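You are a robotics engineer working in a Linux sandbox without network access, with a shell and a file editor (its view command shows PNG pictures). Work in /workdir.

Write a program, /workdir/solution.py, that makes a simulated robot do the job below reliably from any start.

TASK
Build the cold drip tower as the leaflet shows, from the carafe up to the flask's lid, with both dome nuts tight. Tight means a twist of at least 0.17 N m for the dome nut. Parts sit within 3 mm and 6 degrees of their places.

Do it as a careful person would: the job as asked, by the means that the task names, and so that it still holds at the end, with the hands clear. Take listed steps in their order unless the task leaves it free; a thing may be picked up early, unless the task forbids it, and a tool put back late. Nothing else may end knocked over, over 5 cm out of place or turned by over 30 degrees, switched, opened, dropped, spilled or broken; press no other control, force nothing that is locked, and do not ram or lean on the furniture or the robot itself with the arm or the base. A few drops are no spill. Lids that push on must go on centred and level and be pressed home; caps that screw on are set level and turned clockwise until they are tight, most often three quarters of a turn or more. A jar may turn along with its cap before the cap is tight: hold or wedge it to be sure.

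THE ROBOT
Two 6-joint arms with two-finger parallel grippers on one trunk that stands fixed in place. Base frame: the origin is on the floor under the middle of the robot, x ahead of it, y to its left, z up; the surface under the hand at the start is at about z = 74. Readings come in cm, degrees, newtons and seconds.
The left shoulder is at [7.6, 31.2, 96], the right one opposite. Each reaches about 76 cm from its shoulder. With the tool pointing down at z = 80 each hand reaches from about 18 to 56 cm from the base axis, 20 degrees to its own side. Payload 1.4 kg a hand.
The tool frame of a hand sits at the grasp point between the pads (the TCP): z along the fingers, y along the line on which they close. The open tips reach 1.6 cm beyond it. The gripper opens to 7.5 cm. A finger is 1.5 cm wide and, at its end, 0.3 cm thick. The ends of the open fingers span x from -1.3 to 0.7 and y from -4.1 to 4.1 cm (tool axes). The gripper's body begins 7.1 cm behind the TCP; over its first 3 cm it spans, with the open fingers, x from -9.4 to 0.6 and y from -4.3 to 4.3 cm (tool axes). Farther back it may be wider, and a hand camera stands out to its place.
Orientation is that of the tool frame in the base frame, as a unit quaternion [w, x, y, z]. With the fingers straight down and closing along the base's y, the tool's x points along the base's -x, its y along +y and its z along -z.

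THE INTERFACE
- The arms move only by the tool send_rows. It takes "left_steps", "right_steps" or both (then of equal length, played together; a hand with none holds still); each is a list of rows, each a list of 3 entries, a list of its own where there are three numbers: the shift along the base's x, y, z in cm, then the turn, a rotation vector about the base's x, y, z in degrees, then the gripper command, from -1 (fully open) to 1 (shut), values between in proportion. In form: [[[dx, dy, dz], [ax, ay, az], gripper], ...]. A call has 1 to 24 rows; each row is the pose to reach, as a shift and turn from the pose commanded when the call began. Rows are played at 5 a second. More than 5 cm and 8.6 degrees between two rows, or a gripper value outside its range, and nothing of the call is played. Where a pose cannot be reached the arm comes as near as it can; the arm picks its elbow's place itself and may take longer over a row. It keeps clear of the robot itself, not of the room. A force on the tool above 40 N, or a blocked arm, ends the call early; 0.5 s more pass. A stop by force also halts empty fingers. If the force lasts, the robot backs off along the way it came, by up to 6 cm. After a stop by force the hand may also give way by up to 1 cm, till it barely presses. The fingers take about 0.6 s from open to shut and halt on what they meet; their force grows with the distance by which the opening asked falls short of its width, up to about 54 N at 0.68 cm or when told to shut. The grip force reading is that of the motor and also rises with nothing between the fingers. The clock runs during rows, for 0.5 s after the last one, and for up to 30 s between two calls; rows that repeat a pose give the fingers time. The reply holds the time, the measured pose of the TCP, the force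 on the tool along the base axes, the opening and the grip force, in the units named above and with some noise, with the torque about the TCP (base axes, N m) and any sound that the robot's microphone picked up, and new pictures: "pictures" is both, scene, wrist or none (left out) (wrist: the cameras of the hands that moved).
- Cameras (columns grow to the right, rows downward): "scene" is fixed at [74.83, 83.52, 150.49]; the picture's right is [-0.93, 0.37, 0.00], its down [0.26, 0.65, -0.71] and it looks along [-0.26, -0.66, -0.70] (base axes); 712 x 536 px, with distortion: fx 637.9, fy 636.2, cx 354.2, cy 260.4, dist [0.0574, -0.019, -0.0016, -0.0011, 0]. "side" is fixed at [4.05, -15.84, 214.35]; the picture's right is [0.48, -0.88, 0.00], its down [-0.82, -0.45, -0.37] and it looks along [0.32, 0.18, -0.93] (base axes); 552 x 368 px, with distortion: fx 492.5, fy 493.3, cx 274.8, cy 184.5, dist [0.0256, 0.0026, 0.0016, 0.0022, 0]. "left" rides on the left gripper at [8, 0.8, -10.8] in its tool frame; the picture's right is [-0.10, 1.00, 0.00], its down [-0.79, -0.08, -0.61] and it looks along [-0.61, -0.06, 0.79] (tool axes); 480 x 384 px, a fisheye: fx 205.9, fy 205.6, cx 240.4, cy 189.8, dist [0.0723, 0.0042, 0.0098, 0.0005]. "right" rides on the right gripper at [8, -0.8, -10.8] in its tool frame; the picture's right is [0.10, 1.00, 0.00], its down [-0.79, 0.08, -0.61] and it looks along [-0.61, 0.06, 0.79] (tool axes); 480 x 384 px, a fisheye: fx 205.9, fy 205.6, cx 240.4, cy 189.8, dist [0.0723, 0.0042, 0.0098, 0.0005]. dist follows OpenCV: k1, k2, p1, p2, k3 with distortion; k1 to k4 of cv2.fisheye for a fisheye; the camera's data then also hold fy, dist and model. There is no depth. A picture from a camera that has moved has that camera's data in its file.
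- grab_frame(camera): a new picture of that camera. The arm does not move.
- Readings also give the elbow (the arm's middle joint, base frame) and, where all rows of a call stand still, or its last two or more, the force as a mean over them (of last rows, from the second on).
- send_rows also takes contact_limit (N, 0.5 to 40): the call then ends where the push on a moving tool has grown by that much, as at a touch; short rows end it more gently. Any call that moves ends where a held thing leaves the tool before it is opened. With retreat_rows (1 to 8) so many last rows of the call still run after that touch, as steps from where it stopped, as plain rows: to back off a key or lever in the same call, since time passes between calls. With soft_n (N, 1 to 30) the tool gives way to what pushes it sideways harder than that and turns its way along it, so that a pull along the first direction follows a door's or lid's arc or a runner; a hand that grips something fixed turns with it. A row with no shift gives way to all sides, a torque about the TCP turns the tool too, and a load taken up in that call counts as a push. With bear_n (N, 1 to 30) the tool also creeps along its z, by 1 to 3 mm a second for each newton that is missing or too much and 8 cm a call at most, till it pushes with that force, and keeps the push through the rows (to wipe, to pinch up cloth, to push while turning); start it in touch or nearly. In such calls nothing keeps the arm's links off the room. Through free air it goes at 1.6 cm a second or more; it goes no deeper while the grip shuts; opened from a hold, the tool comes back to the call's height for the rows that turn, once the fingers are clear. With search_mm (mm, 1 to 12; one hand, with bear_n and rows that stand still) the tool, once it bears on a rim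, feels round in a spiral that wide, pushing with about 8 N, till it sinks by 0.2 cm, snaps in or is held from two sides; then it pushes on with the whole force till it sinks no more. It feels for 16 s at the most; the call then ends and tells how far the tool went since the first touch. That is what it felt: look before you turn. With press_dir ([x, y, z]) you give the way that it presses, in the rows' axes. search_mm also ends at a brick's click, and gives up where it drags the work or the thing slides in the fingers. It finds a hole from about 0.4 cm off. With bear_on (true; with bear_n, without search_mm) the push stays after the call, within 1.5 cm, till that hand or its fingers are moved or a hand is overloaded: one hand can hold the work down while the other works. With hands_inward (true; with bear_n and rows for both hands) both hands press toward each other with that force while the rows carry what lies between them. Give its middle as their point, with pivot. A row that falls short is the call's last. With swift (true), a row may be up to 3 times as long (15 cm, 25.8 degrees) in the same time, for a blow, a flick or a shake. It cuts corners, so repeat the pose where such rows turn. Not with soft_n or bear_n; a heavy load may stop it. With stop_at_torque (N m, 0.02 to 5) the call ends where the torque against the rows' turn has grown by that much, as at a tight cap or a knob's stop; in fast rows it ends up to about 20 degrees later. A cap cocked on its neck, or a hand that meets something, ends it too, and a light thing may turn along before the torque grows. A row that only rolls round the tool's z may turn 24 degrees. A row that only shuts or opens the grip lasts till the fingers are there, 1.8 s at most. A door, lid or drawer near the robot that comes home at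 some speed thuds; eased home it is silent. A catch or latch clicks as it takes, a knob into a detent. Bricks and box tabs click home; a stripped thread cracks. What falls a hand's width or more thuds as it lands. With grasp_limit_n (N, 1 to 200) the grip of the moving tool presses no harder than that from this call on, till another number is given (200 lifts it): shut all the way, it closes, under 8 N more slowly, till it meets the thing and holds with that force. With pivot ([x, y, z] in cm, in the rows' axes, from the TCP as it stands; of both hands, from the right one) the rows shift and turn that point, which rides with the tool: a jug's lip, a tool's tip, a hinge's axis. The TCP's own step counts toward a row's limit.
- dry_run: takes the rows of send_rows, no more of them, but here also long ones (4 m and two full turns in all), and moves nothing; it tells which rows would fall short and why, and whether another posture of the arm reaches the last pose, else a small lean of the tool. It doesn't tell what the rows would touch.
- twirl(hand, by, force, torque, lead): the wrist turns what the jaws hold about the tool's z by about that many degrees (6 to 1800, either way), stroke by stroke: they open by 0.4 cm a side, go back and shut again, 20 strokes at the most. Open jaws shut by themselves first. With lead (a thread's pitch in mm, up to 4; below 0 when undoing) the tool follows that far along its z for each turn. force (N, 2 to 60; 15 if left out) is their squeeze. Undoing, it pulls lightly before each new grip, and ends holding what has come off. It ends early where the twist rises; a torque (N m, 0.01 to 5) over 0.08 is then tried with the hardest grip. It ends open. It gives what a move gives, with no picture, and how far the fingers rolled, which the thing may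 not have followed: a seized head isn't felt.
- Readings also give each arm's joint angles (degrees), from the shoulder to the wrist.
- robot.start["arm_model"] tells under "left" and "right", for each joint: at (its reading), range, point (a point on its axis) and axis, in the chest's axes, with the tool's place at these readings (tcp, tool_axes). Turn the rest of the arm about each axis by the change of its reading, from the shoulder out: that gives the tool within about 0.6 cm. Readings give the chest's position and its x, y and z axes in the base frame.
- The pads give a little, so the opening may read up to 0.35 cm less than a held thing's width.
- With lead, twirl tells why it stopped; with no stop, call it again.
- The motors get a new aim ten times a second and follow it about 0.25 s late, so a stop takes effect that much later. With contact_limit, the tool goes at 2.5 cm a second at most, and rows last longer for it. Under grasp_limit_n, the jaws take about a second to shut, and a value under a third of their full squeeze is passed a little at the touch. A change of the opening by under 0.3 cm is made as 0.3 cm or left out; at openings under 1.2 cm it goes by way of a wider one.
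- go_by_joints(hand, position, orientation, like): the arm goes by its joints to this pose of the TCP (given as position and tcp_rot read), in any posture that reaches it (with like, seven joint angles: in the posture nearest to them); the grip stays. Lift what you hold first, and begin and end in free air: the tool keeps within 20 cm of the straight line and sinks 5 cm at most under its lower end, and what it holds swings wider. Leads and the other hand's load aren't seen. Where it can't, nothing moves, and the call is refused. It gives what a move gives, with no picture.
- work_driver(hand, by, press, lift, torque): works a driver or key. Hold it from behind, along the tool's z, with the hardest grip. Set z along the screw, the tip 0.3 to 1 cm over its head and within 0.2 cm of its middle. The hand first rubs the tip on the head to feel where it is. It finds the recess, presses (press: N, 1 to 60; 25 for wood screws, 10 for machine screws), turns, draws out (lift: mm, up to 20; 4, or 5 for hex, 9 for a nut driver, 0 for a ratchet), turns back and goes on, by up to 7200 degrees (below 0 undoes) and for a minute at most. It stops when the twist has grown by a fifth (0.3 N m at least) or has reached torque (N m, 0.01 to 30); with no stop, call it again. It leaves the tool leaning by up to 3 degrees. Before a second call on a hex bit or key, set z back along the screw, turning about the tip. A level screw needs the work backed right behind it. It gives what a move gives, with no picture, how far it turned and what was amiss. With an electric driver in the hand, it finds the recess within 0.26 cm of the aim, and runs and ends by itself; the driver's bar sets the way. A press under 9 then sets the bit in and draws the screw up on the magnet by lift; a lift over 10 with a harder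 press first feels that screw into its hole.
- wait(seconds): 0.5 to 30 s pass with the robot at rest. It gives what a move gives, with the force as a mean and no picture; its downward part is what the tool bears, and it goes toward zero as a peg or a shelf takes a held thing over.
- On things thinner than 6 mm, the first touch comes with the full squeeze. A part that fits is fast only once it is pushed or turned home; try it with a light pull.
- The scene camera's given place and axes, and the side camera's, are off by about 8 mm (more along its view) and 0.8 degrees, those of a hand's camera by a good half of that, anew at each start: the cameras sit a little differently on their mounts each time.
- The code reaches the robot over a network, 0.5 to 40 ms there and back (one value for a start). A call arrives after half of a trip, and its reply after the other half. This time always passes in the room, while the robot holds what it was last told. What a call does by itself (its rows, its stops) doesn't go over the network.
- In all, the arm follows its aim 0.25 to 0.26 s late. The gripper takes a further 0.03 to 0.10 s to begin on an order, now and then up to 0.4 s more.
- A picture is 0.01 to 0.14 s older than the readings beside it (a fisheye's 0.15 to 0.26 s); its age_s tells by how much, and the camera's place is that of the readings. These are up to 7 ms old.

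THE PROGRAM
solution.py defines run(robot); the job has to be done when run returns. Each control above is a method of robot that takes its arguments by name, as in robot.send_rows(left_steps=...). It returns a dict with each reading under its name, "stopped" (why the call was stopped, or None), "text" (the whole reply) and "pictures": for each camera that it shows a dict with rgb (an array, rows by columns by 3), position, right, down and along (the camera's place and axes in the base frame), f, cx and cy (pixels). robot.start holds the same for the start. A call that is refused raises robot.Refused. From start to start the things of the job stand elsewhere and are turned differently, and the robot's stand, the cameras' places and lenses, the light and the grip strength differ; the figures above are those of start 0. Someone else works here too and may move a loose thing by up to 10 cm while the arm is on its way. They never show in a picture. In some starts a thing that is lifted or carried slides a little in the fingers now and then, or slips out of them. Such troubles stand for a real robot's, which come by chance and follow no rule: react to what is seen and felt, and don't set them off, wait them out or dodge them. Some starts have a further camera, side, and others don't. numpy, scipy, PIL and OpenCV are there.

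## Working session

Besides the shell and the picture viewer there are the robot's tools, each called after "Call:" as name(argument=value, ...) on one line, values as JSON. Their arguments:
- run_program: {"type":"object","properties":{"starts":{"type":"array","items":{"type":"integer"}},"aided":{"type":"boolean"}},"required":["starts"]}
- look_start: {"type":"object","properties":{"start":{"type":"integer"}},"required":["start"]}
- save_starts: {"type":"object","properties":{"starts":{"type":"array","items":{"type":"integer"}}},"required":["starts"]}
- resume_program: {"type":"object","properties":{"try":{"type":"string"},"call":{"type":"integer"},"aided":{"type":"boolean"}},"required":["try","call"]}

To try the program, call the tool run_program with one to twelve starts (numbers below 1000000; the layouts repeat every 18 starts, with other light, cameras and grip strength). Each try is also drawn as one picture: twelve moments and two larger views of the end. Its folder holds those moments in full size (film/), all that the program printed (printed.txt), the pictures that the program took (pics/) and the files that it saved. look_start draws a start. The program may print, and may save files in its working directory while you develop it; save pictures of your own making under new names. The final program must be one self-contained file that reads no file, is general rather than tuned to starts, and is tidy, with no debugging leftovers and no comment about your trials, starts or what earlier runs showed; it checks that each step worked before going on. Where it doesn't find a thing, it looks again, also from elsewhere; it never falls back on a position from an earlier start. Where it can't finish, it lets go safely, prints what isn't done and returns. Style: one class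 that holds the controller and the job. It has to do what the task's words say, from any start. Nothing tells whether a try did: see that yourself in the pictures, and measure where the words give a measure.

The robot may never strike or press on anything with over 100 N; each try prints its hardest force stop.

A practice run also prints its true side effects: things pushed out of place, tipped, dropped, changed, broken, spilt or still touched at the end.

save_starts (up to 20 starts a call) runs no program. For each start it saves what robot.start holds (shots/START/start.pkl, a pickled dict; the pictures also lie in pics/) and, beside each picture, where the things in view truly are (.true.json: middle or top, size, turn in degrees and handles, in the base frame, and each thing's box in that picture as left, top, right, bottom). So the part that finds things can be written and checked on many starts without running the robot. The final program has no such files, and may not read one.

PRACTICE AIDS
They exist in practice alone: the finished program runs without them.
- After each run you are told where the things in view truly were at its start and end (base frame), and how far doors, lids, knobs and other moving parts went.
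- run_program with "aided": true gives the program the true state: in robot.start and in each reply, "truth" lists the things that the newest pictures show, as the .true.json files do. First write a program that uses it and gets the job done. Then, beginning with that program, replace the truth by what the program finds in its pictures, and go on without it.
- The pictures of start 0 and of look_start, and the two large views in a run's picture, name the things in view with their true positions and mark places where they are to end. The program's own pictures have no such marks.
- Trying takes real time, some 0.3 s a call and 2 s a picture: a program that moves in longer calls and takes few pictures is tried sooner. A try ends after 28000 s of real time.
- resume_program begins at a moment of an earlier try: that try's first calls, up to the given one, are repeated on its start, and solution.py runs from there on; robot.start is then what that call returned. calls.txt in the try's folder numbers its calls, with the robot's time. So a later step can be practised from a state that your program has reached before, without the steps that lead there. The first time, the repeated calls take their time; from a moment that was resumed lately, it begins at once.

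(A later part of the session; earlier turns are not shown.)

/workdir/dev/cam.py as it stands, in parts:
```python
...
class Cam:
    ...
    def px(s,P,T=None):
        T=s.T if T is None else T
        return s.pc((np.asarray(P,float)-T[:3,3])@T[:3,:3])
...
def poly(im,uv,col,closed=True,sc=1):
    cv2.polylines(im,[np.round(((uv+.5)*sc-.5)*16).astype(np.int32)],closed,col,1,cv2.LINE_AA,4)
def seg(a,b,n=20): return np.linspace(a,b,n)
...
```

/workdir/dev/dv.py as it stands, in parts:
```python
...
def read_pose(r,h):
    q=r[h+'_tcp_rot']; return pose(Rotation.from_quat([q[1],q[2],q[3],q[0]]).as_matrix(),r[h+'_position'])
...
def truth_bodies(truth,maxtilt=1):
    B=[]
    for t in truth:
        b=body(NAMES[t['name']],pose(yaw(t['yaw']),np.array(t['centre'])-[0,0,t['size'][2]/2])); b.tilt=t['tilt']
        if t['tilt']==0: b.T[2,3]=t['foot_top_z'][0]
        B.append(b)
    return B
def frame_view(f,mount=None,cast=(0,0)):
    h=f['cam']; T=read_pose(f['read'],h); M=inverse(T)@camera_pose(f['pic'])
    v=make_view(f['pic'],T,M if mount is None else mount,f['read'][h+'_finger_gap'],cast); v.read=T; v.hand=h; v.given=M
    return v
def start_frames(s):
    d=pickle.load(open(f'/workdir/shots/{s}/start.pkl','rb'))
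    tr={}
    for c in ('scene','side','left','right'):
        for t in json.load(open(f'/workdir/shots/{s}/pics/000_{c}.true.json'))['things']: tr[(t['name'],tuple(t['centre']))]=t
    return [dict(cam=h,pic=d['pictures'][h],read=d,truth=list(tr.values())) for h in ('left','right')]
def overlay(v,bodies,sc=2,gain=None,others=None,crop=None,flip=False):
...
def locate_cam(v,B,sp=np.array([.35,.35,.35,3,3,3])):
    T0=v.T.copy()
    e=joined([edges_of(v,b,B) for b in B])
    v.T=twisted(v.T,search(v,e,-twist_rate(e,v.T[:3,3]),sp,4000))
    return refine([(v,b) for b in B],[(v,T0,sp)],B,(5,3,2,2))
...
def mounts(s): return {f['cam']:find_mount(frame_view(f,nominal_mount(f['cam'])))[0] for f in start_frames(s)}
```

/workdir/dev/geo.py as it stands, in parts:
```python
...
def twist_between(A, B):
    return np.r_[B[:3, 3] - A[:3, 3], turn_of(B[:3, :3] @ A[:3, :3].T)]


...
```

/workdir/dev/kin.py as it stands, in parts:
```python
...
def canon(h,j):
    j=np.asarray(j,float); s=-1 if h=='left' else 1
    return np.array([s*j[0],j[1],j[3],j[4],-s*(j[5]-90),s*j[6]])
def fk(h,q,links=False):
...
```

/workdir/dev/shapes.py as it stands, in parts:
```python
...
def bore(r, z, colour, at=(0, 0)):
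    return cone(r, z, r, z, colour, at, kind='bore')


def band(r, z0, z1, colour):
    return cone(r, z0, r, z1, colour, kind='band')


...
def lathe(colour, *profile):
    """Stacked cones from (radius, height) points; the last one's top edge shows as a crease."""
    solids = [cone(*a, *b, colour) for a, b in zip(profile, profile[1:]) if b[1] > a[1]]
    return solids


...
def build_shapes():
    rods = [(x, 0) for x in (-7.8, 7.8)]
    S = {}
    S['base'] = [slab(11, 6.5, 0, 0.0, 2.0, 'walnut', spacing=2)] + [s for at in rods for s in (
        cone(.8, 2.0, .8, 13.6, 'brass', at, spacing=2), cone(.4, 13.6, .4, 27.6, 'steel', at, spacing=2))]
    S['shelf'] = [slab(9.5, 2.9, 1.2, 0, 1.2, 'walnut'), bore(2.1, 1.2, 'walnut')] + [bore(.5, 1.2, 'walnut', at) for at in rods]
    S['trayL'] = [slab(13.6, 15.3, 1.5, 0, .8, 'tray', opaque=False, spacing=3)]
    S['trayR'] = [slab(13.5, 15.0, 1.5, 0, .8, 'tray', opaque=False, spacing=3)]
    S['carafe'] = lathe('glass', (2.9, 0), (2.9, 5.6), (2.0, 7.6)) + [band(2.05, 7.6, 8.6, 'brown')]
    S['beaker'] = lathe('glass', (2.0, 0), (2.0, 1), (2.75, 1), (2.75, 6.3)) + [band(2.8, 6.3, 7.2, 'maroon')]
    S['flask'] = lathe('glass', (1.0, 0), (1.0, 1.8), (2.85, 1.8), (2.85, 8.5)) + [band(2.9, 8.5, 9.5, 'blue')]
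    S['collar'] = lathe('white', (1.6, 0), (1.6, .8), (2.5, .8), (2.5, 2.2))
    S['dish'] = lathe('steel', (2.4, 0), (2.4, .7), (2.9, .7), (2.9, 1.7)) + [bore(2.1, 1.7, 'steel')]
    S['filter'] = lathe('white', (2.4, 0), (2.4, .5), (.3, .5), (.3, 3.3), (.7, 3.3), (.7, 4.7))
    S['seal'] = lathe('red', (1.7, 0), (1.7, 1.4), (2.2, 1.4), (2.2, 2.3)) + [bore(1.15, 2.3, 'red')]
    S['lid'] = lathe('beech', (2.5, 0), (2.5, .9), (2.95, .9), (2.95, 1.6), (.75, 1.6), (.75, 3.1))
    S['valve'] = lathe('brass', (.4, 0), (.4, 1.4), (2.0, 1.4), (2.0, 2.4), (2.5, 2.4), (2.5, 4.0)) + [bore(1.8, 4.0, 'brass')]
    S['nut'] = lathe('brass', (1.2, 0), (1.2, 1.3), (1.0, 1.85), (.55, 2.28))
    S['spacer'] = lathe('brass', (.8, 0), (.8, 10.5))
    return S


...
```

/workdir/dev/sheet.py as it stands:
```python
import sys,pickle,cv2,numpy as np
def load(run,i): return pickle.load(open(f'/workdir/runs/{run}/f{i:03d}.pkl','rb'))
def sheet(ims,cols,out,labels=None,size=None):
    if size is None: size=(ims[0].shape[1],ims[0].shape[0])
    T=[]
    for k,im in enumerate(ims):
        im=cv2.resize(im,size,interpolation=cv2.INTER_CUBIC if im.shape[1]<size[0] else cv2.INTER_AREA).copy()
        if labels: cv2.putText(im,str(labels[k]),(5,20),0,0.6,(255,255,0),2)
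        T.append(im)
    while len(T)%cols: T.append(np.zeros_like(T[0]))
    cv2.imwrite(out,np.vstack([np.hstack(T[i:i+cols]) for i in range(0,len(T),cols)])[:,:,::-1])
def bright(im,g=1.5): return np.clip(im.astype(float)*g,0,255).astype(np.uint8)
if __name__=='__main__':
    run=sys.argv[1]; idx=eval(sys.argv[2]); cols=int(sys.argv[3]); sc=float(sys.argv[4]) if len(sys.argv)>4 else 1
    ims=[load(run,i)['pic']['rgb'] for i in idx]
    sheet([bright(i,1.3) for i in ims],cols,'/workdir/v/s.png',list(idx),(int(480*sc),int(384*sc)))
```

View /workdir/v/s.png

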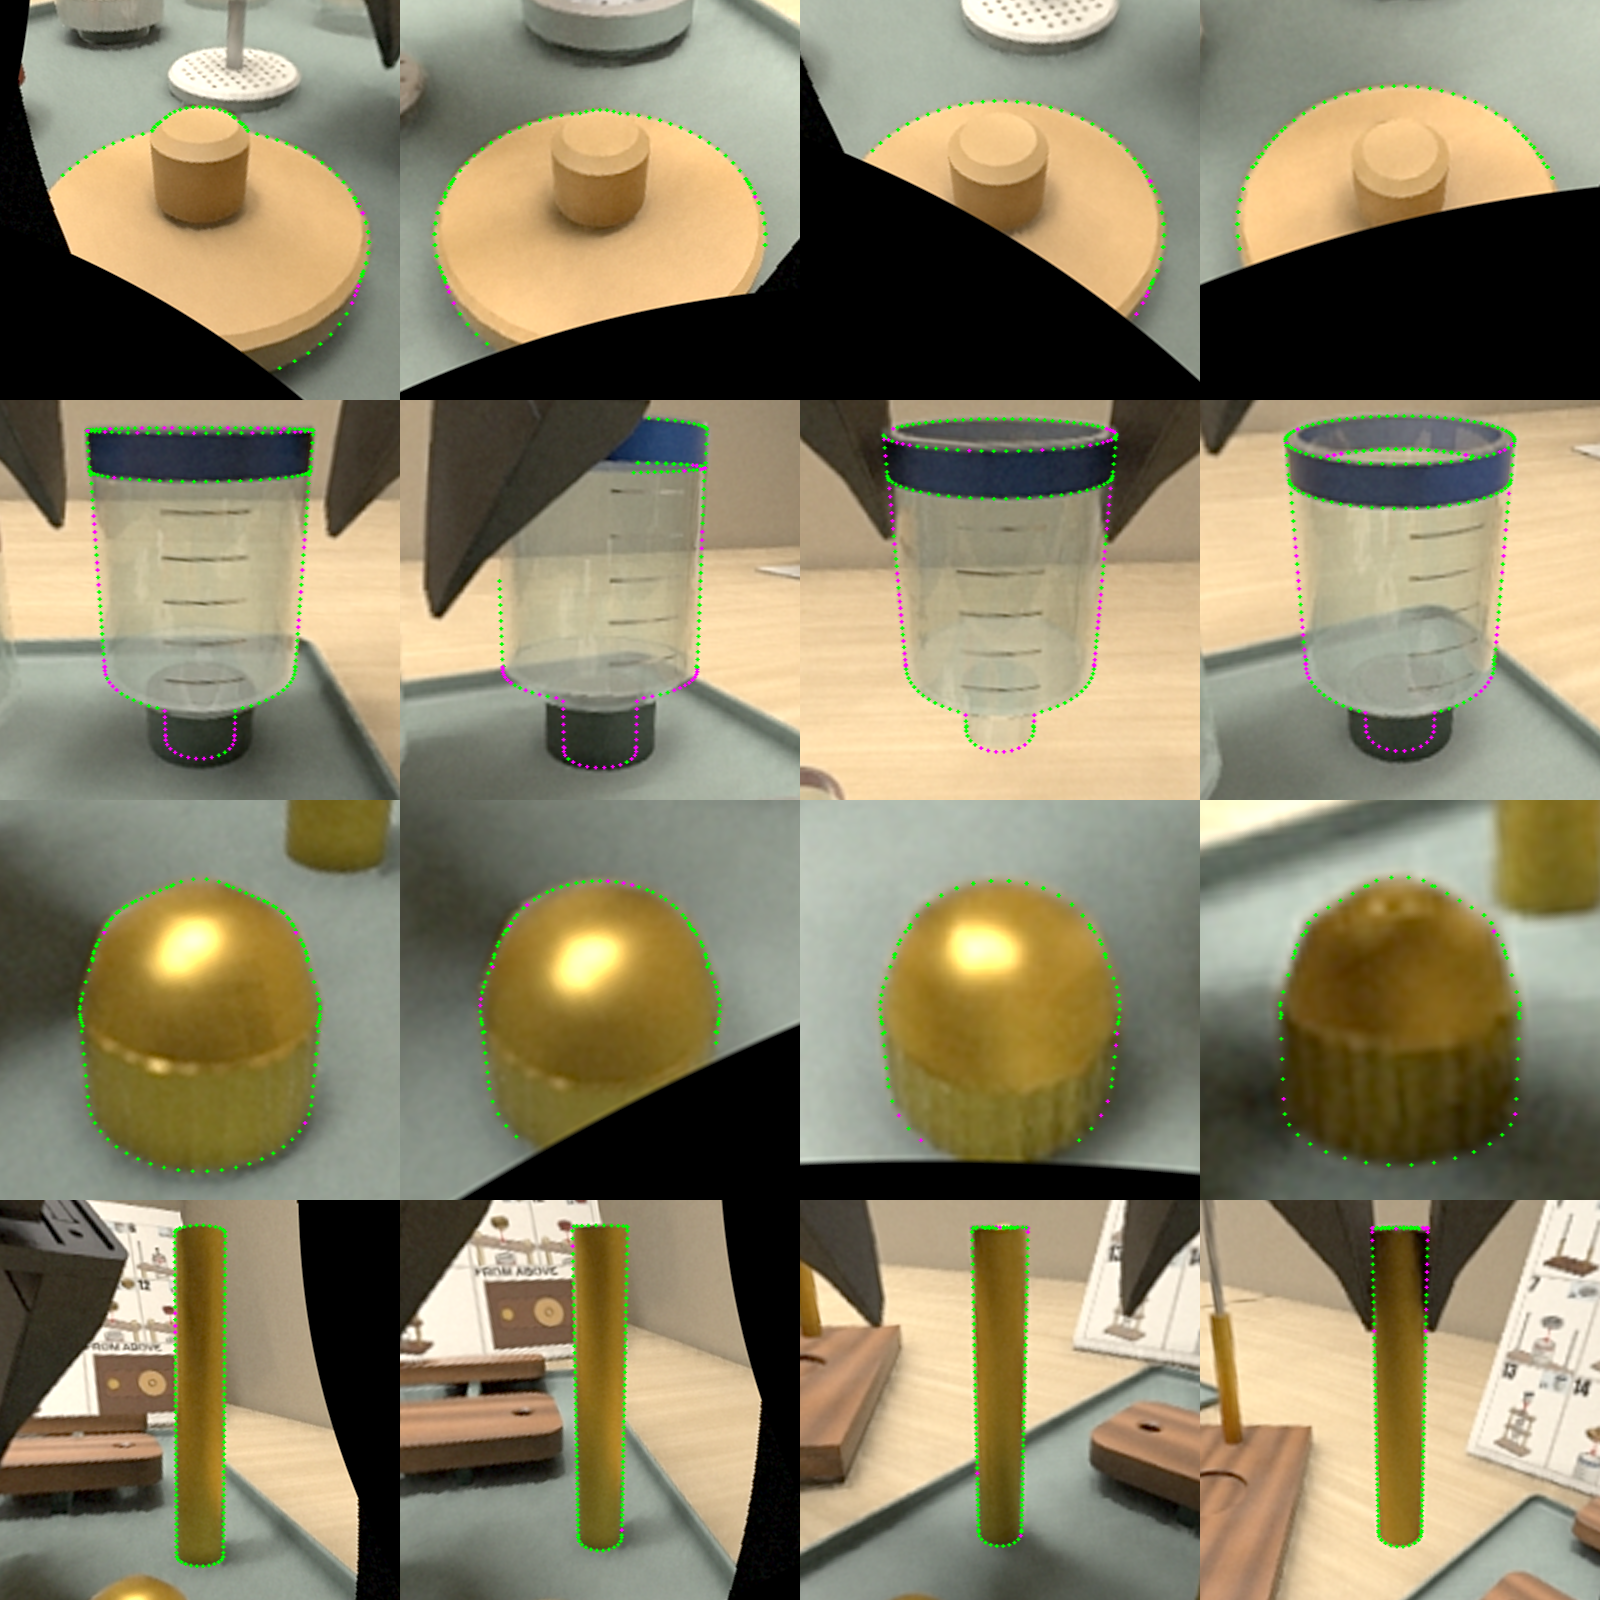

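```bash
cd /workdir/dev; python3 - <<'E'
s=open('shapes.py').read()
a=s.index("    S['carafe']"); b=s.index("    return S")
s=s[:a]+'''    S['carafe'] = lathe('glass', (2.92, 0), (2.92, 5.7), (2.11, 7.55)) + [band(2.13, 7.55, 8.56, 'brown')]
    S['beaker'] = lathe('glass', (1.9, 0), (1.9, 1.2), (2.8, 1.2), (2.8, 6.18)) + [band(2.82, 6.18, 7.19, 'maroon')]
    S['flask'] = lathe('glass', (1.13, 0), (1.13, 2.75), (2.89, 2.75), (2.89, 8.51)) + [band(2.91, 8.51, 9.5, 'blue')]
    S['collar'] = lathe('white', (1.55, 0), (1.55, .87), (2.5, .87), (2.5, 2.18)) + [bore(2.19, 2.18, 'white')]
    S['dish'] = lathe('steel', (2.3, 0), (2.3, .65), (2.9, .65), (2.9, 1.7)) + [bore(2.13, 1.7, 'steel')]
    S['filter'] = lathe('steel', (2.37, 0), (2.37, .57), (.3, .57), (.3, 3.2), (.69, 3.2), (.69, 4.52), (.54, 4.68))
    S['seal'] = lathe('red', (1.76, 0), (1.76, 1.46), (2.21, 1.46), (2.21, 2.25)) + [bore(1.21, 2.25, 'red')]
    S['lid'] = lathe('beech', (2.45, 0), (2.45, .65), (2.94, .65), (2.94, 1.34), (2.83, 1.5), (.78, 1.5), (.78, 2.88), (.58, 3.08))
    S['valve'] = lathe('brass', (.1, 0), (.72, 1.45), (1.97, 1.45), (1.97, 2.17), (2.48, 2.17), (2.48, 4)) + [bore(1.84, 4, 'brass')]
    S['nut'] = lathe('brass', (1.2, 0), (1.2, 1.15), (1.04, 1.72), (.85, 2.02), (.33, 2.37))
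    S['spacer'] = lathe('brass', (.79, 0), (.79, 10.5))
'''+s[b:]
open('shapes.py','w').write(s)
E
cat > /tmp/z.py <<'E'
import sys; sys.path.insert(0,'/workdir/dev')
from dv import *
M=mounts(0); ims=[]
for run,i in (('003_start0',12),('003_start0',13),('003_start0',19),('003_start0',20),('003_start0',21),('006_start0',5)):
    f=load(run,i); v=frame_view(f,M[f['cam']]); B=truth_bodies(f['truth']); locate_cam(v,[x for x in B if x.tilt==0])
    b=[x for x in B if x.name=='base'][0]
    im=overlay(v,[b],2,others=B,flip=True); ims.append(im[100:700,120:840])
sheet(ims,3,'/workdir/v/s.png',size=(660,550))
E
python3 /tmp/z.py
```

```text
(no output)
```

View /workdir/v/s.png

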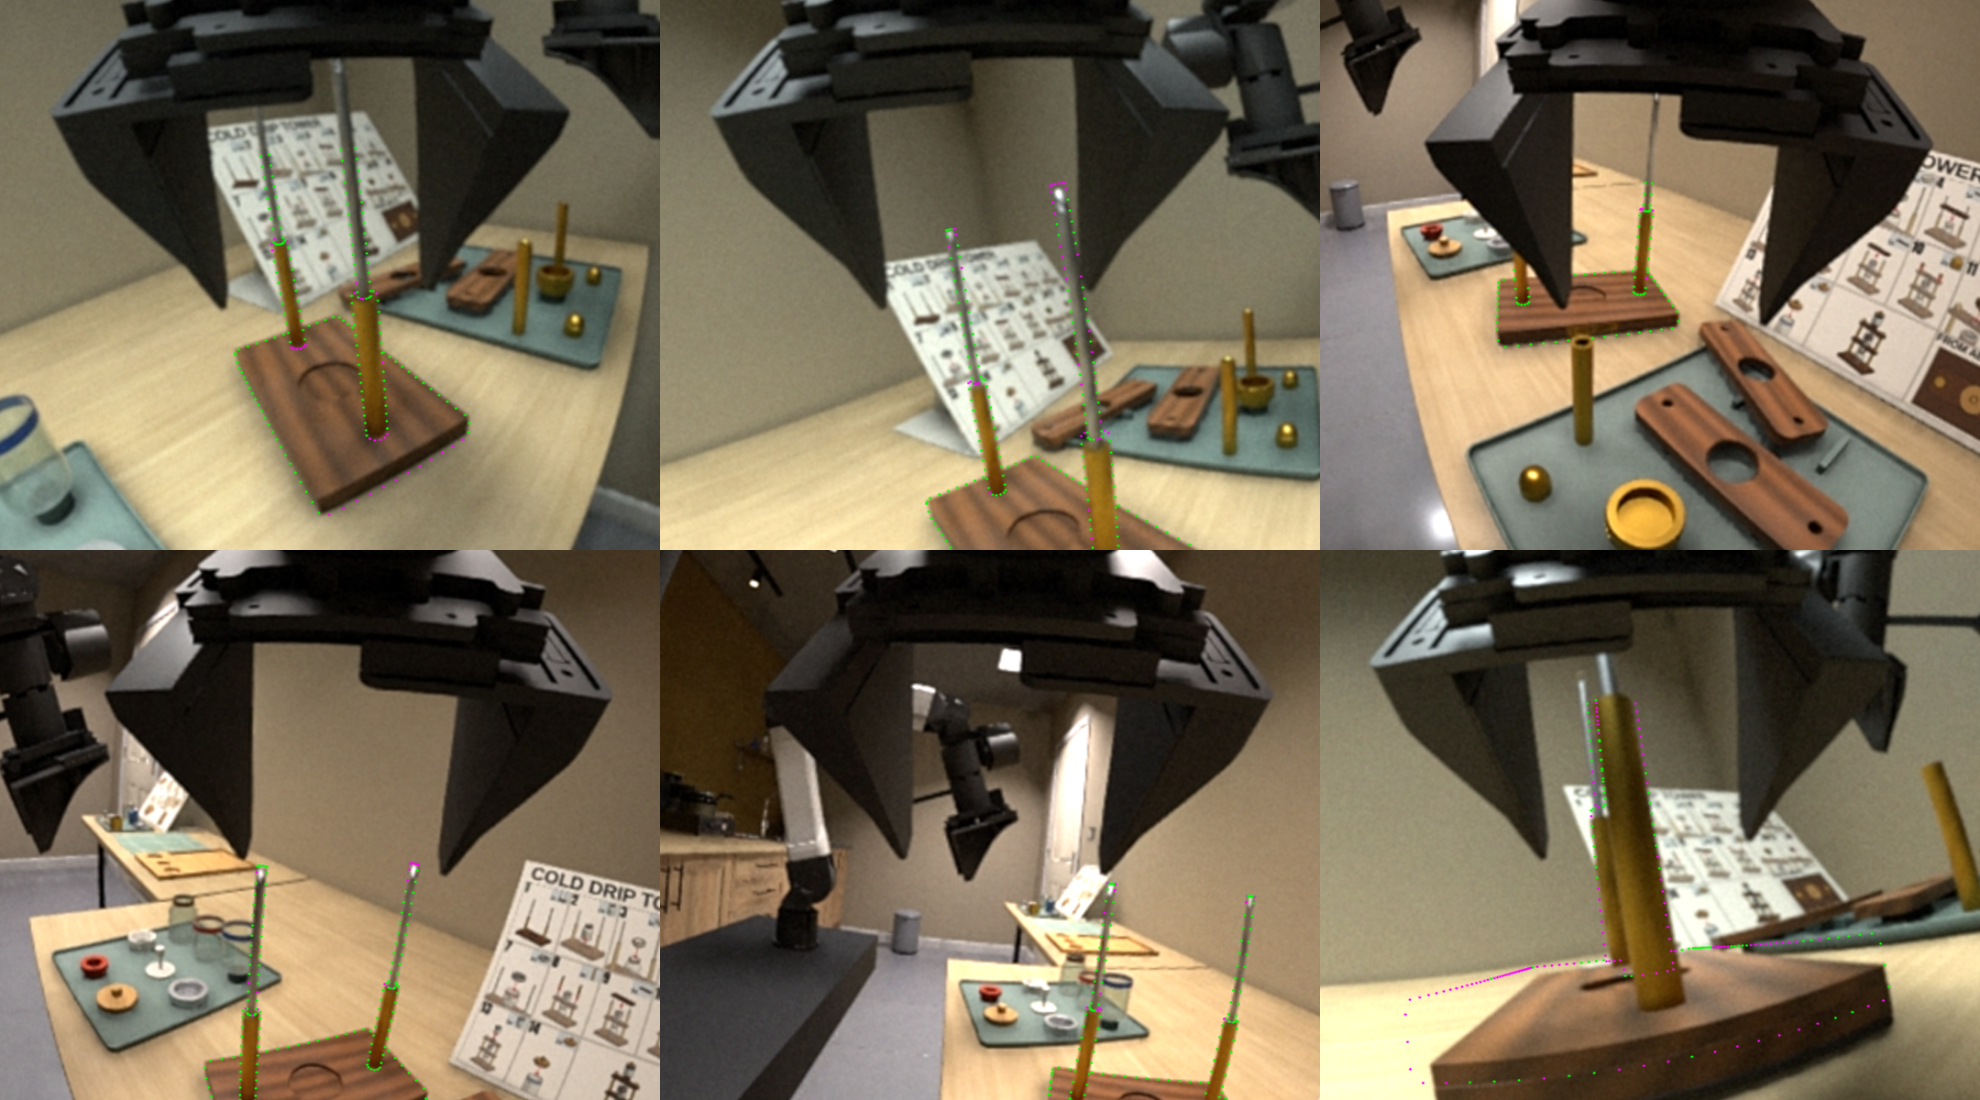

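```bash
cd /workdir/dev; cat > /tmp/z.py <<'E'
import sys; sys.path.insert(0,'/workdir/dev')
from dv import *
import kin
from cam import Cam,poly,seg
for s in range(18):
    f=start_frames(s)[0]; d=f['read']; b=[t for t in f['truth'] if 'base' in t['name']][0]
    e=[twist_between(read_pose(d,h),kin.fk(h,kin.canon(h,d[h+'_joint angles'])))[:3] for h in('left','right')]
    print(s,d['chest position'],b['foot_top_z'],b['size'],d['left_position'],d['right_position'],e[0],e[1],list(d['pictures']))
d=start_frames(0)[0]['read']; print([k for k in d])
ims=[]
for s,c in ((0,'scene'),(0,'side'),(2,'scene'),(16,'scene')):
    d=start_frames(s)[0]['read']; C=Cam(d['pictures'][c]); im=cv2.resize((255*(C.rgb/255)**.5).astype(np.uint8),None,fx=1.3,fy=1.3)
    for z,col in((88,(0,255,0)),(84,(255,0,0))):
        K=np.array([[-8,-38,z],[12,-38,z],[12,38,z],[-8,38,z]])
        poly(im,C.px(np.vstack([seg(K[i],K[(i+1)%4]) for i in range(4)])),col,sc=1.3)
    ims.append(im)
sheet(ims,2,'/workdir/v/s.png')
E
python3 /tmp/z.py
```

```text
0 [0.01, -0.0, 95.99] [74.0, 101.6] [22.0, 13.0, 27.6] [25.18, 47.47, 100.13] [30.56, -13.33, 97.22] [ 0.05 -0.    0.01] [ 0.    0.01 -0.01] ['scene', 'right', 'left', 'side']
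1 [-0.0, 0.01, 96.0] [74.0, 101.6] [22.0, 13.0, 27.6] [26.94, 44.85, 97.1] [30.53, -13.32, 101.17] [-0.01 -0.03 -0.02] [ 0.02 -0.04  0.01] ['scene', 'right', 'left', 'side']
2 [0.02, -0.01, 95.99] [74.0, 101.6] [22.0, 13.0, 27.6] [30.41, 13.69, 97.26] [33.81, -20.29, 97.25] [-0.02 -0.03 -0.07] [ 0.02 -0.01 -0.06] ['scene', 'right', 'left', 'side']
3 [0.01, 0.01, 96.0] [74.0, 101.6] [22.0, 13.0, 27.6] [28.51, 43.36, 97.11] [33.33, -21.12, 97.23] [-0.    0.   -0.03] [ 0.02  0.01 -0.01] ['scene', 'right', 'left', 'side']
4 [-0.01, -0.0, 96.01] [74.0, 101.6] [22.0, 13.0, 27.6] [30.44, 13.8, 96.95] [28.39, -17.53, 99.7] [ 0.01 -0.04 -0.03] [ 0.02  0.02 -0.03] ['scene', 'right', 'left', 'side']
5 [-0.01, -0.0, 96.01] [74.0, 101.6] [22.0, 13.0, 27.6] [28.12, 17.99, 102.96] [30.74, -12.82, 97.25] [ 0.02 -0.02 -0.05] [-0.    0.   -0.06] ['scene', 'right', 'left', 'side']
6 [-0.01, -0.01, 95.99] [74.0, 101.6] [22.0, 13.0, 27.6] [25.55, 47.1, 99.28] [30.19, -14.07, 100.68] [-0.    0.03 -0.02] [ 0.01 -0.02 -0.07] ['scene', 'right', 'left', 'side']
7 [0.0, -0.0, 96.0] [74.0, 101.6] [22.0, 13.0, 27.6] [26.45, 45.73, 97.07] [29.29, -16.0, 97.26] [-0.02  0.02  0.  ] [ 0.01 -0.04  0.  ] ['scene', 'right', 'left', 'side']
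8 [-0.01, -0.02, 95.99] [74.0, 101.6] [22.0, 13.0, 27.6] [27.2, 44.75, 97.21] [30.89, -12.53, 97.28] [0.04 0.03 0.  ] [-0.01  0.01 -0.02] ['scene', 'right', 'left', 'side']
9 [0.01, -0.02, 96.0] [74.0, 101.6] [22.0, 13.0, 27.6] [24.82, 47.96, 97.15] [26.17, -8.0, 99.28] [ 0.01  0.04 -0.01] [-0.   -0.   -0.02] ['scene', 'right', 'left', 'side']
10 [-0.0, 0.01, 96.02] [74.0, 101.6] [22.0, 13.0, 27.6] [27.13, 45.33, 97.08] [30.76, -12.81, 97.28] [ 0.03 -0.   -0.06] [-0.02 -0.   -0.04] ['scene', 'right', 'left', 'side']
11 [-0.0, -0.01, 95.99] [74.0, 101.6] [22.0, 13.0, 27.6] [27.7, 43.91, 96.97] [34.18, -19.68, 97.25] [-0.    0.01 -0.02] [ 0.02 -0.01 -0.03] ['scene', 'right', 'left', 'side']
12 [-0.01, -0.01, 96.0] [74.0, 101.6] [22.0, 13.0, 27.6] [27.65, 44.01, 97.08] [30.17, -14.04, 99.56] [-0.    0.   -0.04] [ 0.04  0.04 -0.03] ['scene', 'right', 'left', 'side']
13 [-0.0, -0.01, 96.0] [74.0, 101.6] [22.0, 13.0, 27.6] [24.71, 48.08, 97.15] [26.57, -6.61, 97.26] [-0.01  0.01 -0.05] [ 0.02 -0.01 -0.02] ['scene', 'right', 'left', 'side']
14 [-0.01, -0.01, 96.01] [74.0, 101.6] [22.0, 13.0, 27.6] [27.98, 18.17, 102.65] [26.46, -6.99, 97.24] [ 0.03 -0.02  0.  ] [ 0.01  0.05 -0.04] ['scene', 'right', 'left', 'side']
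15 [-0.01, -0.02, 96.02] [74.0, 101.6] [22.0, 13.0, 27.6] [34.05, 20.04, 97.2] [31.41, -11.26, 97.22] [ 0.02 -0.02 -0.02] [ 0.   -0.02 -0.04] ['scene', 'right', 'left', 'side']
16 [0.01, -0.0, 96.0] [74.0, 101.6] [22.0, 13.0, 27.6] [26.72, 45.57, 97.14] [34.14, -19.83, 97.24] [ 0.04 -0.01 -0.04] [ 0.02 -0.03 -0.04] ['scene', 'right', 'left', 'side']
17 [0.0, 0.01, 96.0] [74.0, 101.6] [22.0, 13.0, 27.6] [29.24, 41.33, 97.02] [31.74, -23.37, 100.21] [-0.01 -0.   -0.  ] [ 0.04  0.01 -0.04] ['scene', 'right', 'left', 'side']
['stopped', 'text', 'time', 'left_position', 'left_tcp_rot', 'left_contact_force', 'left_torque', 'left_finger_gap', 'left_gripper_force', 'left_joint angles', 'left_elbow', 'right_position', 'right_tcp_rot', 'right_contact_force', 'right_torque', 'right_finger_gap', 'right_gripper_force', 'right_joint angles', 'right_elbow', 'chest position', 'chest axes', 'pictures', 'arm_model']
```

View /workdir/v/s.png

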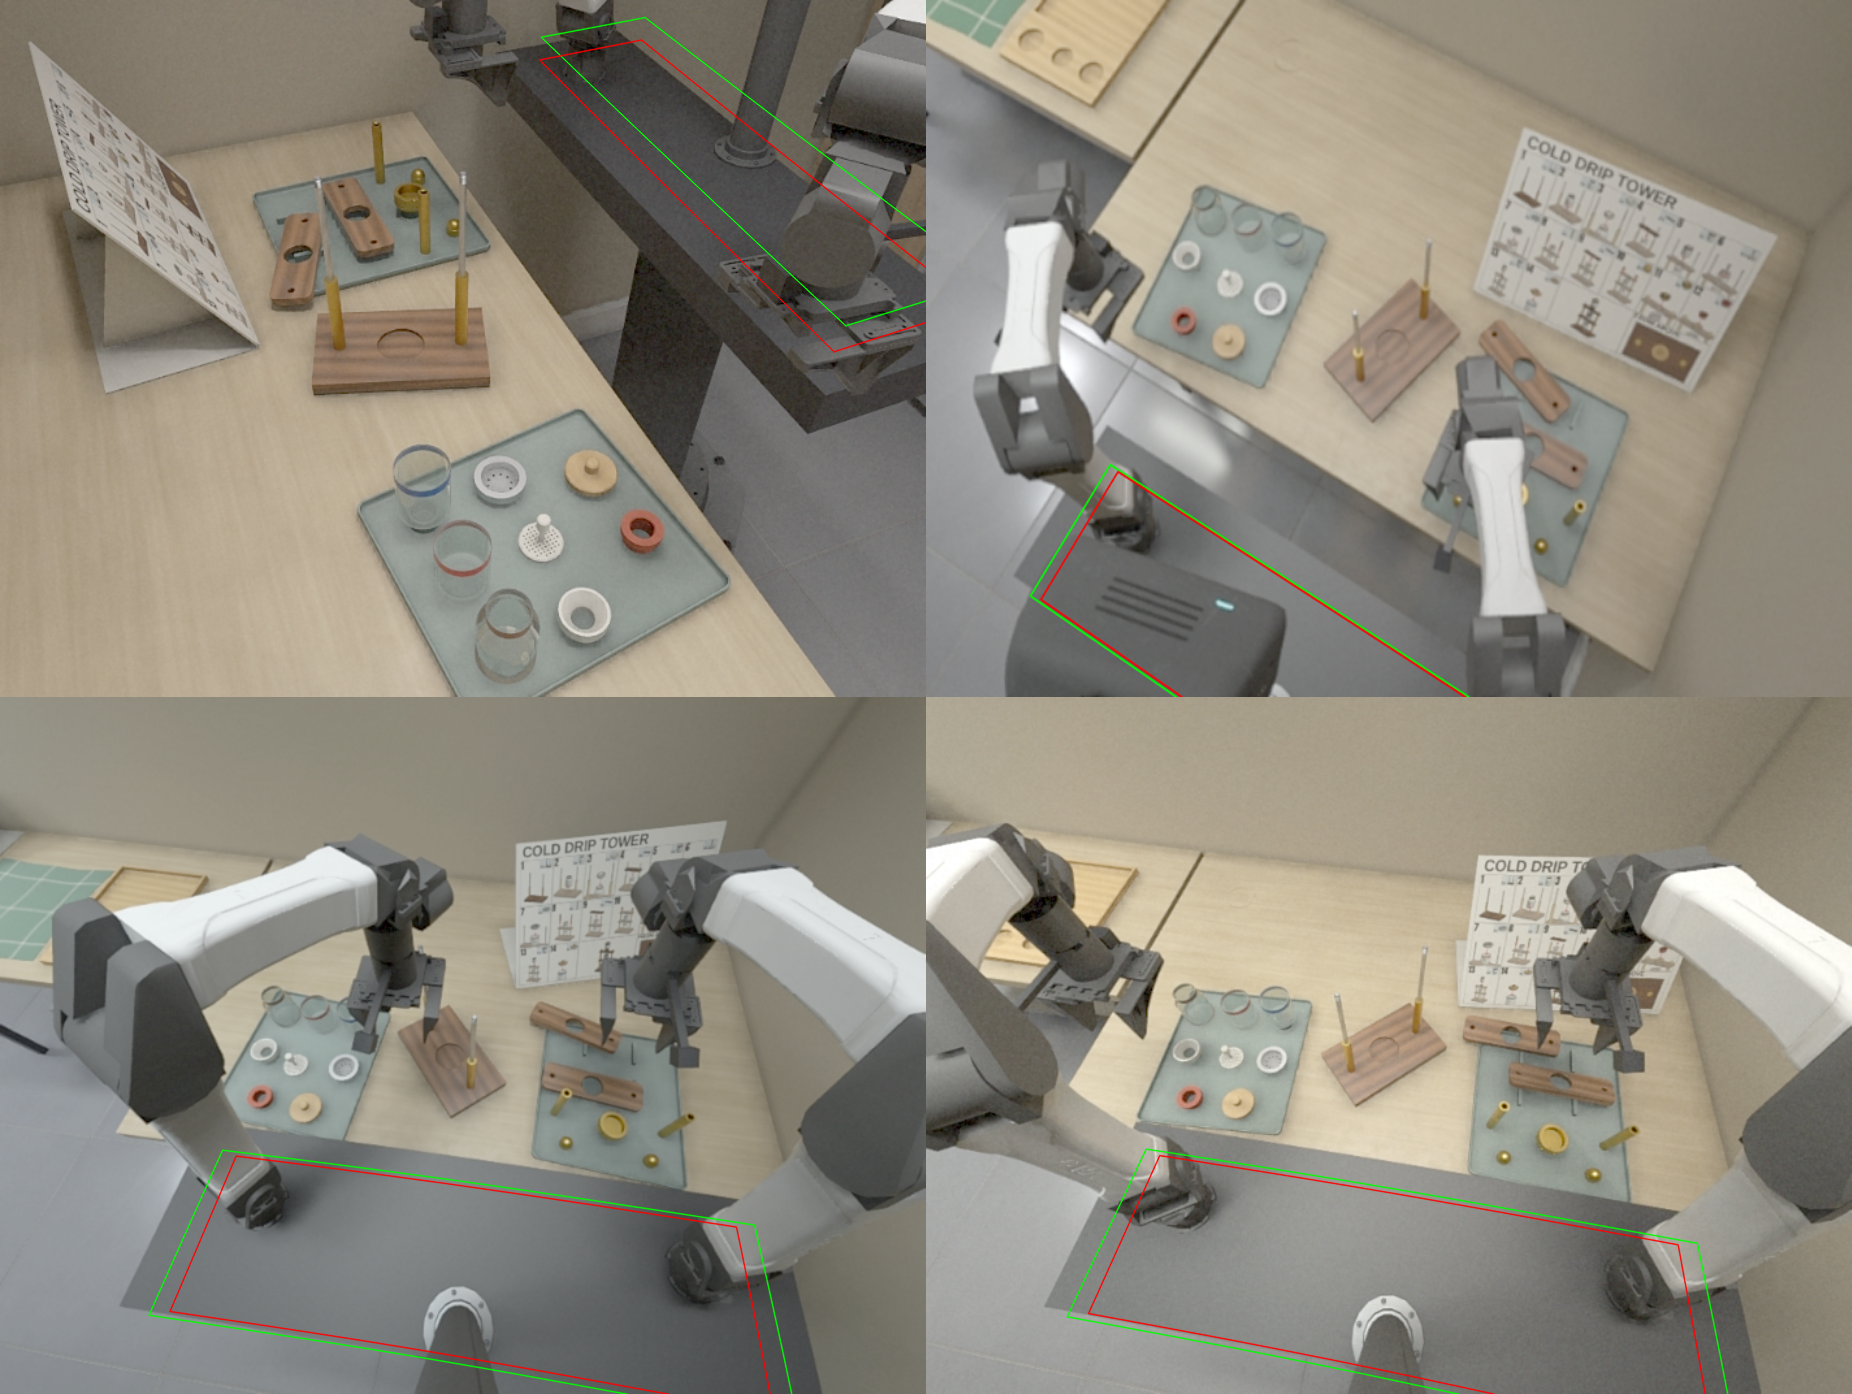

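```bash
cd /workdir/dev; cat > /tmp/z.py <<'E'
import sys; sys.path.insert(0,'/workdir/dev')
from dv import *
from cam import Cam,poly,seg
def C(s,c): return Cam(start_frames(s)[0]['read']['pictures'][c])
def ray(s,c,u,v):
    k=C(s,c); sc=(1.3,1.3) if c=='scene' else (926/552,697/368)
    return k.T[:3,3],k.ray(np.array([[u/sc[0],v/sc[1]]]))[0]
def tri(*R):
    A=sum(np.eye(3)-np.outer(d,d) for o,d in R); return np.linalg.solve(A,sum((np.eye(3)-np.outer(d,d))@o for o,d in R))
def onz(r,z=74): return r[0]+r[1]*(z-r[0][2])/r[1][2]
print('front-left top',tri(ray(0,'scene',815,405),ray(0,'side',182,428),ray(16,'scene',214,423)))
print('back-left',tri(ray(0,'side',88,574),ray(16,'scene',119,607),ray(2,'scene',120,607)))
print('front-left bottom',onz(ray(0,'scene',807,432),76),onz(ray(0,'scene',807,432),78))
print('wall 0',onz(ray(0,'side',728,668)),onz(ray(0,'side',880,240)),onz(ray(0,'scene',413,113)))
print('wall 2',onz(ray(2,'scene',783,495)),onz(ray(2,'scene',730,260)))
print('wall 16',onz(ray(16,'scene',790,505)),onz(ray(16,'scene',740,270)))
print('leaflet 0',onz(ray(0,'scene',259,345)),tri(ray(0,'side',598,128),ray(0,'scene',28,42)),onz(ray(0,'side',768,388)))
print('leaflet 2',onz(ray(2,'scene',513,290)),'16',onz(ray(16,'scene',532,308)))
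E
python3 /tmp/z.py
```

```text
front-left top [17.11 43.46 82.83]
back-left [-7.18 41.46 88.28]
front-left bottom [15.81 41.96 76.  ] [17.4  43.08 78.  ]
wall 0 [ 30.44 -49.98  74.  ] [107.83 -49.64  74.  ] [ 32.61 -45.91  74.  ]
wall 2 [ 20.22 -53.18  74.  ] [ 73.91 -54.96  74.  ]
wall 16 [ 21.1  -51.56  74.  ] [ 71.95 -52.34  74.  ]
leaflet 0 [70.91  2.77 74.  ] [ 80.62   0.2  112.94] [ 73.   -40.68  74.  ]
leaflet 2 [58.55 -4.07 74.  ] 16 [54.26 -6.52 74.  ]
```

```bash
cd /workdir/dev
cat > geo.py <<'E'
import itertools
from functools import lru_cache
from types import SimpleNamespace as Record

import cv2
import numpy as np
from scipy.spatial import ConvexHull
from scipy.spatial.distance import cdist
from scipy.spatial.transform import Rotation

# ---------------------------------------------------------------- poses (cm, degrees)

UP = np.array([0.0, 0.0, 1.0])


def unit(v):
    v = np.asarray(v, float)
    return v / (np.sqrt((v * v).sum(-1, keepdims=True)) + 1e-12)


def norm(v):
    return float(np.linalg.norm(v))


def wrap(angle, period=360.0):
    return (angle + period / 2) % period - period / 2


def turn(rotvec):
    return cv2.Rodrigues(np.radians(np.asarray(rotvec, float)))[0]


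def turn_of(matrix):
    return np.degrees(Rotation.from_matrix(matrix).as_rotvec())


def yaw(angle):
    return turn([0, 0, angle])


def heading(v):
    return float(np.degrees(np.arctan2(v[1], v[0])))


def toward(angle):
    return np.array([np.cos(np.radians(angle)), np.sin(np.radians(angle)), 0.0])


def pose(rotation=None, position=(0, 0, 0)):
    T = np.eye(4)
    if rotation is not None:
        T[:3, :3] = rotation
    T[:3, 3] = position
    return T


def inverse(T):
    return pose(T[:3, :3].T, -T[:3, :3].T @ T[:3, 3])


def apply(T, points):
    return np.asarray(points, float) @ T[:3, :3].T + T[:3, 3]


def shifted(T, shift):
    return pose(T[:3, :3], T[:3, 3] + shift)


def raised(T, height):
    return shifted(T, height * UP)


def twisted(T, twist):
    """T shifted by twist[:3] and turned about its own origin by twist[3:]."""
    return pose(turn(twist[3:]) @ T[:3, :3], T[:3, 3] + twist[:3])


def twist_between(A, B):
    return np.concatenate([B[:3, 3] - A[:3, 3], turn_of(B[:3, :3] @ A[:3, :3].T)])


def lever(offset):
    """The matrix that carries a twist over to a point at this offset."""
    M = np.eye(6)
    M[:3, 3:] = np.radians(np.cross(np.eye(3), offset)).T
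    return M


def about(point, rotvec):
    """The motion that turns round a point."""
    R = turn(rotvec)
    return pose(R, np.asarray(point) - R @ point)


def swing(a, b):
    """The shortest rotation vector that takes direction a to direction b."""
    axis = np.cross(a, b)
    return unit(axis) * np.degrees(np.arctan2(norm(axis), np.dot(a, b)))


def lean_of(T):
    return norm(swing(T[:3, 2], UP))


def tool_axes(azimuth, tilt, roll=0.0):
    """Fingers that point down, leaned forward by tilt along the azimuth."""
    return yaw(azimuth) @ turn([0, -tilt, 0]) @ np.diag([-1.0, 1.0, -1.0]) @ yaw(roll)


def azimuth_of(T):
    return heading(T[:3, 1]) - 90


def steps_between(A, B, stride, swivel):
    """Even steps from A, which is left out, to B."""
    twist = twist_between(A, B)
    count = max(1, int(np.ceil(max(norm(twist[:3]) / stride, norm(twist[3:]) / swivel))))
    return [twisted(A, twist * k / count) for k in range(1, count + 1)]


def steps_through(poses, stride, swivel):
    return [T for A, B in zip(poses, poses[1:]) for T in steps_between(A, B, stride, swivel)]
E
cat > arm.py <<'E'
from geo import *

# ---------------------------------------------------------------- the arms

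SHOULDERS = {'left': np.array([6.0, 30.0, 96.0]), 'right': np.array([6.0, -30.0, 96.0])}
SHOULDER_OFFSET, UPPER_ARM, FOREARM, ELBOW_BEND, WRIST_LINK = 2.0, 26.4, 25.23, 13.76, 7.41
WRIST_TO_TCP = np.array([4.4, 0.0, 16.65])
JOINT_LIMITS = np.array([[-140, 140], [-88, 118], [ELBOW_BEND + 8, 175], [-88, 88], [-88, 88], [-118, 118]])


def posture(side, T):
    """The joint angles, axes and places that put the tool at T, or None out of reach."""
    wrist = T[:3, 3] - T[:3, :3] @ WRIST_TO_TCP
    offset = wrist - SHOULDERS[side]
    sweep = heading(offset)
    ahead, across = toward(sweep), toward(sweep + 90)
    z = T[:3, 2]
    pitch = np.arctan2(z @ ahead, z[2]) % (2 * np.pi)
    link = np.sin(pitch) * ahead + np.cos(pitch) * UP
    hinge = np.cos(pitch) * ahead - np.sin(pitch) * UP
    span = offset - SHOULDER_OFFSET * ahead - WRIST_LINK * link
    cosine = (span @ span - UPPER_ARM ** 2 - FOREARM ** 2) / (2 * UPPER_ARM * FOREARM)
    if abs(cosine) > 1:
        return None
    bend = np.arccos(cosine)
    lift = np.arctan2(span @ ahead, span[2]) - np.arctan2(FOREARM * np.sin(bend), UPPER_ARM + FOREARM * cosine)
    shoulder = SHOULDERS[side] + SHOULDER_OFFSET * ahead
    elbow = shoulder + UPPER_ARM * (np.sin(lift) * ahead + np.cos(lift) * UP)
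    lift, bend, pitch = np.degrees([lift, bend + np.radians(ELBOW_BEND), pitch])
    angles = np.array([sweep, lift, bend, pitch - lift - bend, np.degrees(np.arcsin(z @ across)),
                       heading([hinge @ T[:3, 0], -hinge @ T[:3, 1]])])
    return Record(angles=angles, axes=np.array([UP, across, across, across, -hinge, z]),
                  places=np.array([SHOULDERS[side], shoulder, elbow, shoulder + span, wrist, wrist]),
                  margin=min((angles - JOINT_LIMITS[:, 0]).min(), (JOINT_LIMITS[:, 1] - angles).min()))


def joint_rates(side, T):
    """The tool's twist per degree of each joint."""
    joints = posture(side, T)
    if joints is None:
        return joint_rates(side, shifted(T, 0.02 * (SHOULDERS[side] - T[:3, 3])))
    return np.hstack([np.radians(np.cross(joints.axes, T[:3, 3] - joints.places)), joints.axes]).T


def link_balls(joints):
    """Centres and radii of balls that cover the arm from its upper link to the wrist."""
    _, shoulder, elbow, knuckle, wrist, _ = joints.places
    centres = [(shoulder + elbow) / 2, elbow, *np.linspace(elbow, knuckle, 5)[1:], wrist,
               wrist + 2.5 * joints.axes[4], wrist - 2.5 * joints.axes[4]]
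    return np.array(centres), np.array([5.0, 6.0, 4.5, 4.0, 4.0, 4.5, 4.2, 4.0, 4.0])
E
cat > /tmp/z.py <<'E'
import sys; sys.path.insert(0,'/workdir/dev')
from arm import *
import kin,time
r=np.random.default_rng(0)
for i in range(3):
    q=np.array([20,20,100,10,0,0])+r.normal(size=6)*25; T=kin.fk('left',q); P=posture('left',T)
    J=np.array([twist_between(T,kin.fk('left',q+1e-3*e))/1e-3 for e in np.eye(6)]).T
    print(np.abs(P.angles-q).max(),np.abs(J-joint_rates('left',T)).max())
t=time.time()
for i in range(1000): posture('left',T)
print(time.time()-t)
E
python3 /tmp/z.py
```

```text
2.842170943040401e-14 6.017979246125682e-06
7.105427357601002e-14 7.647014512486214e-06
4.263256414560601e-14 6.476770587904301e-06
0.050943851470947266
```

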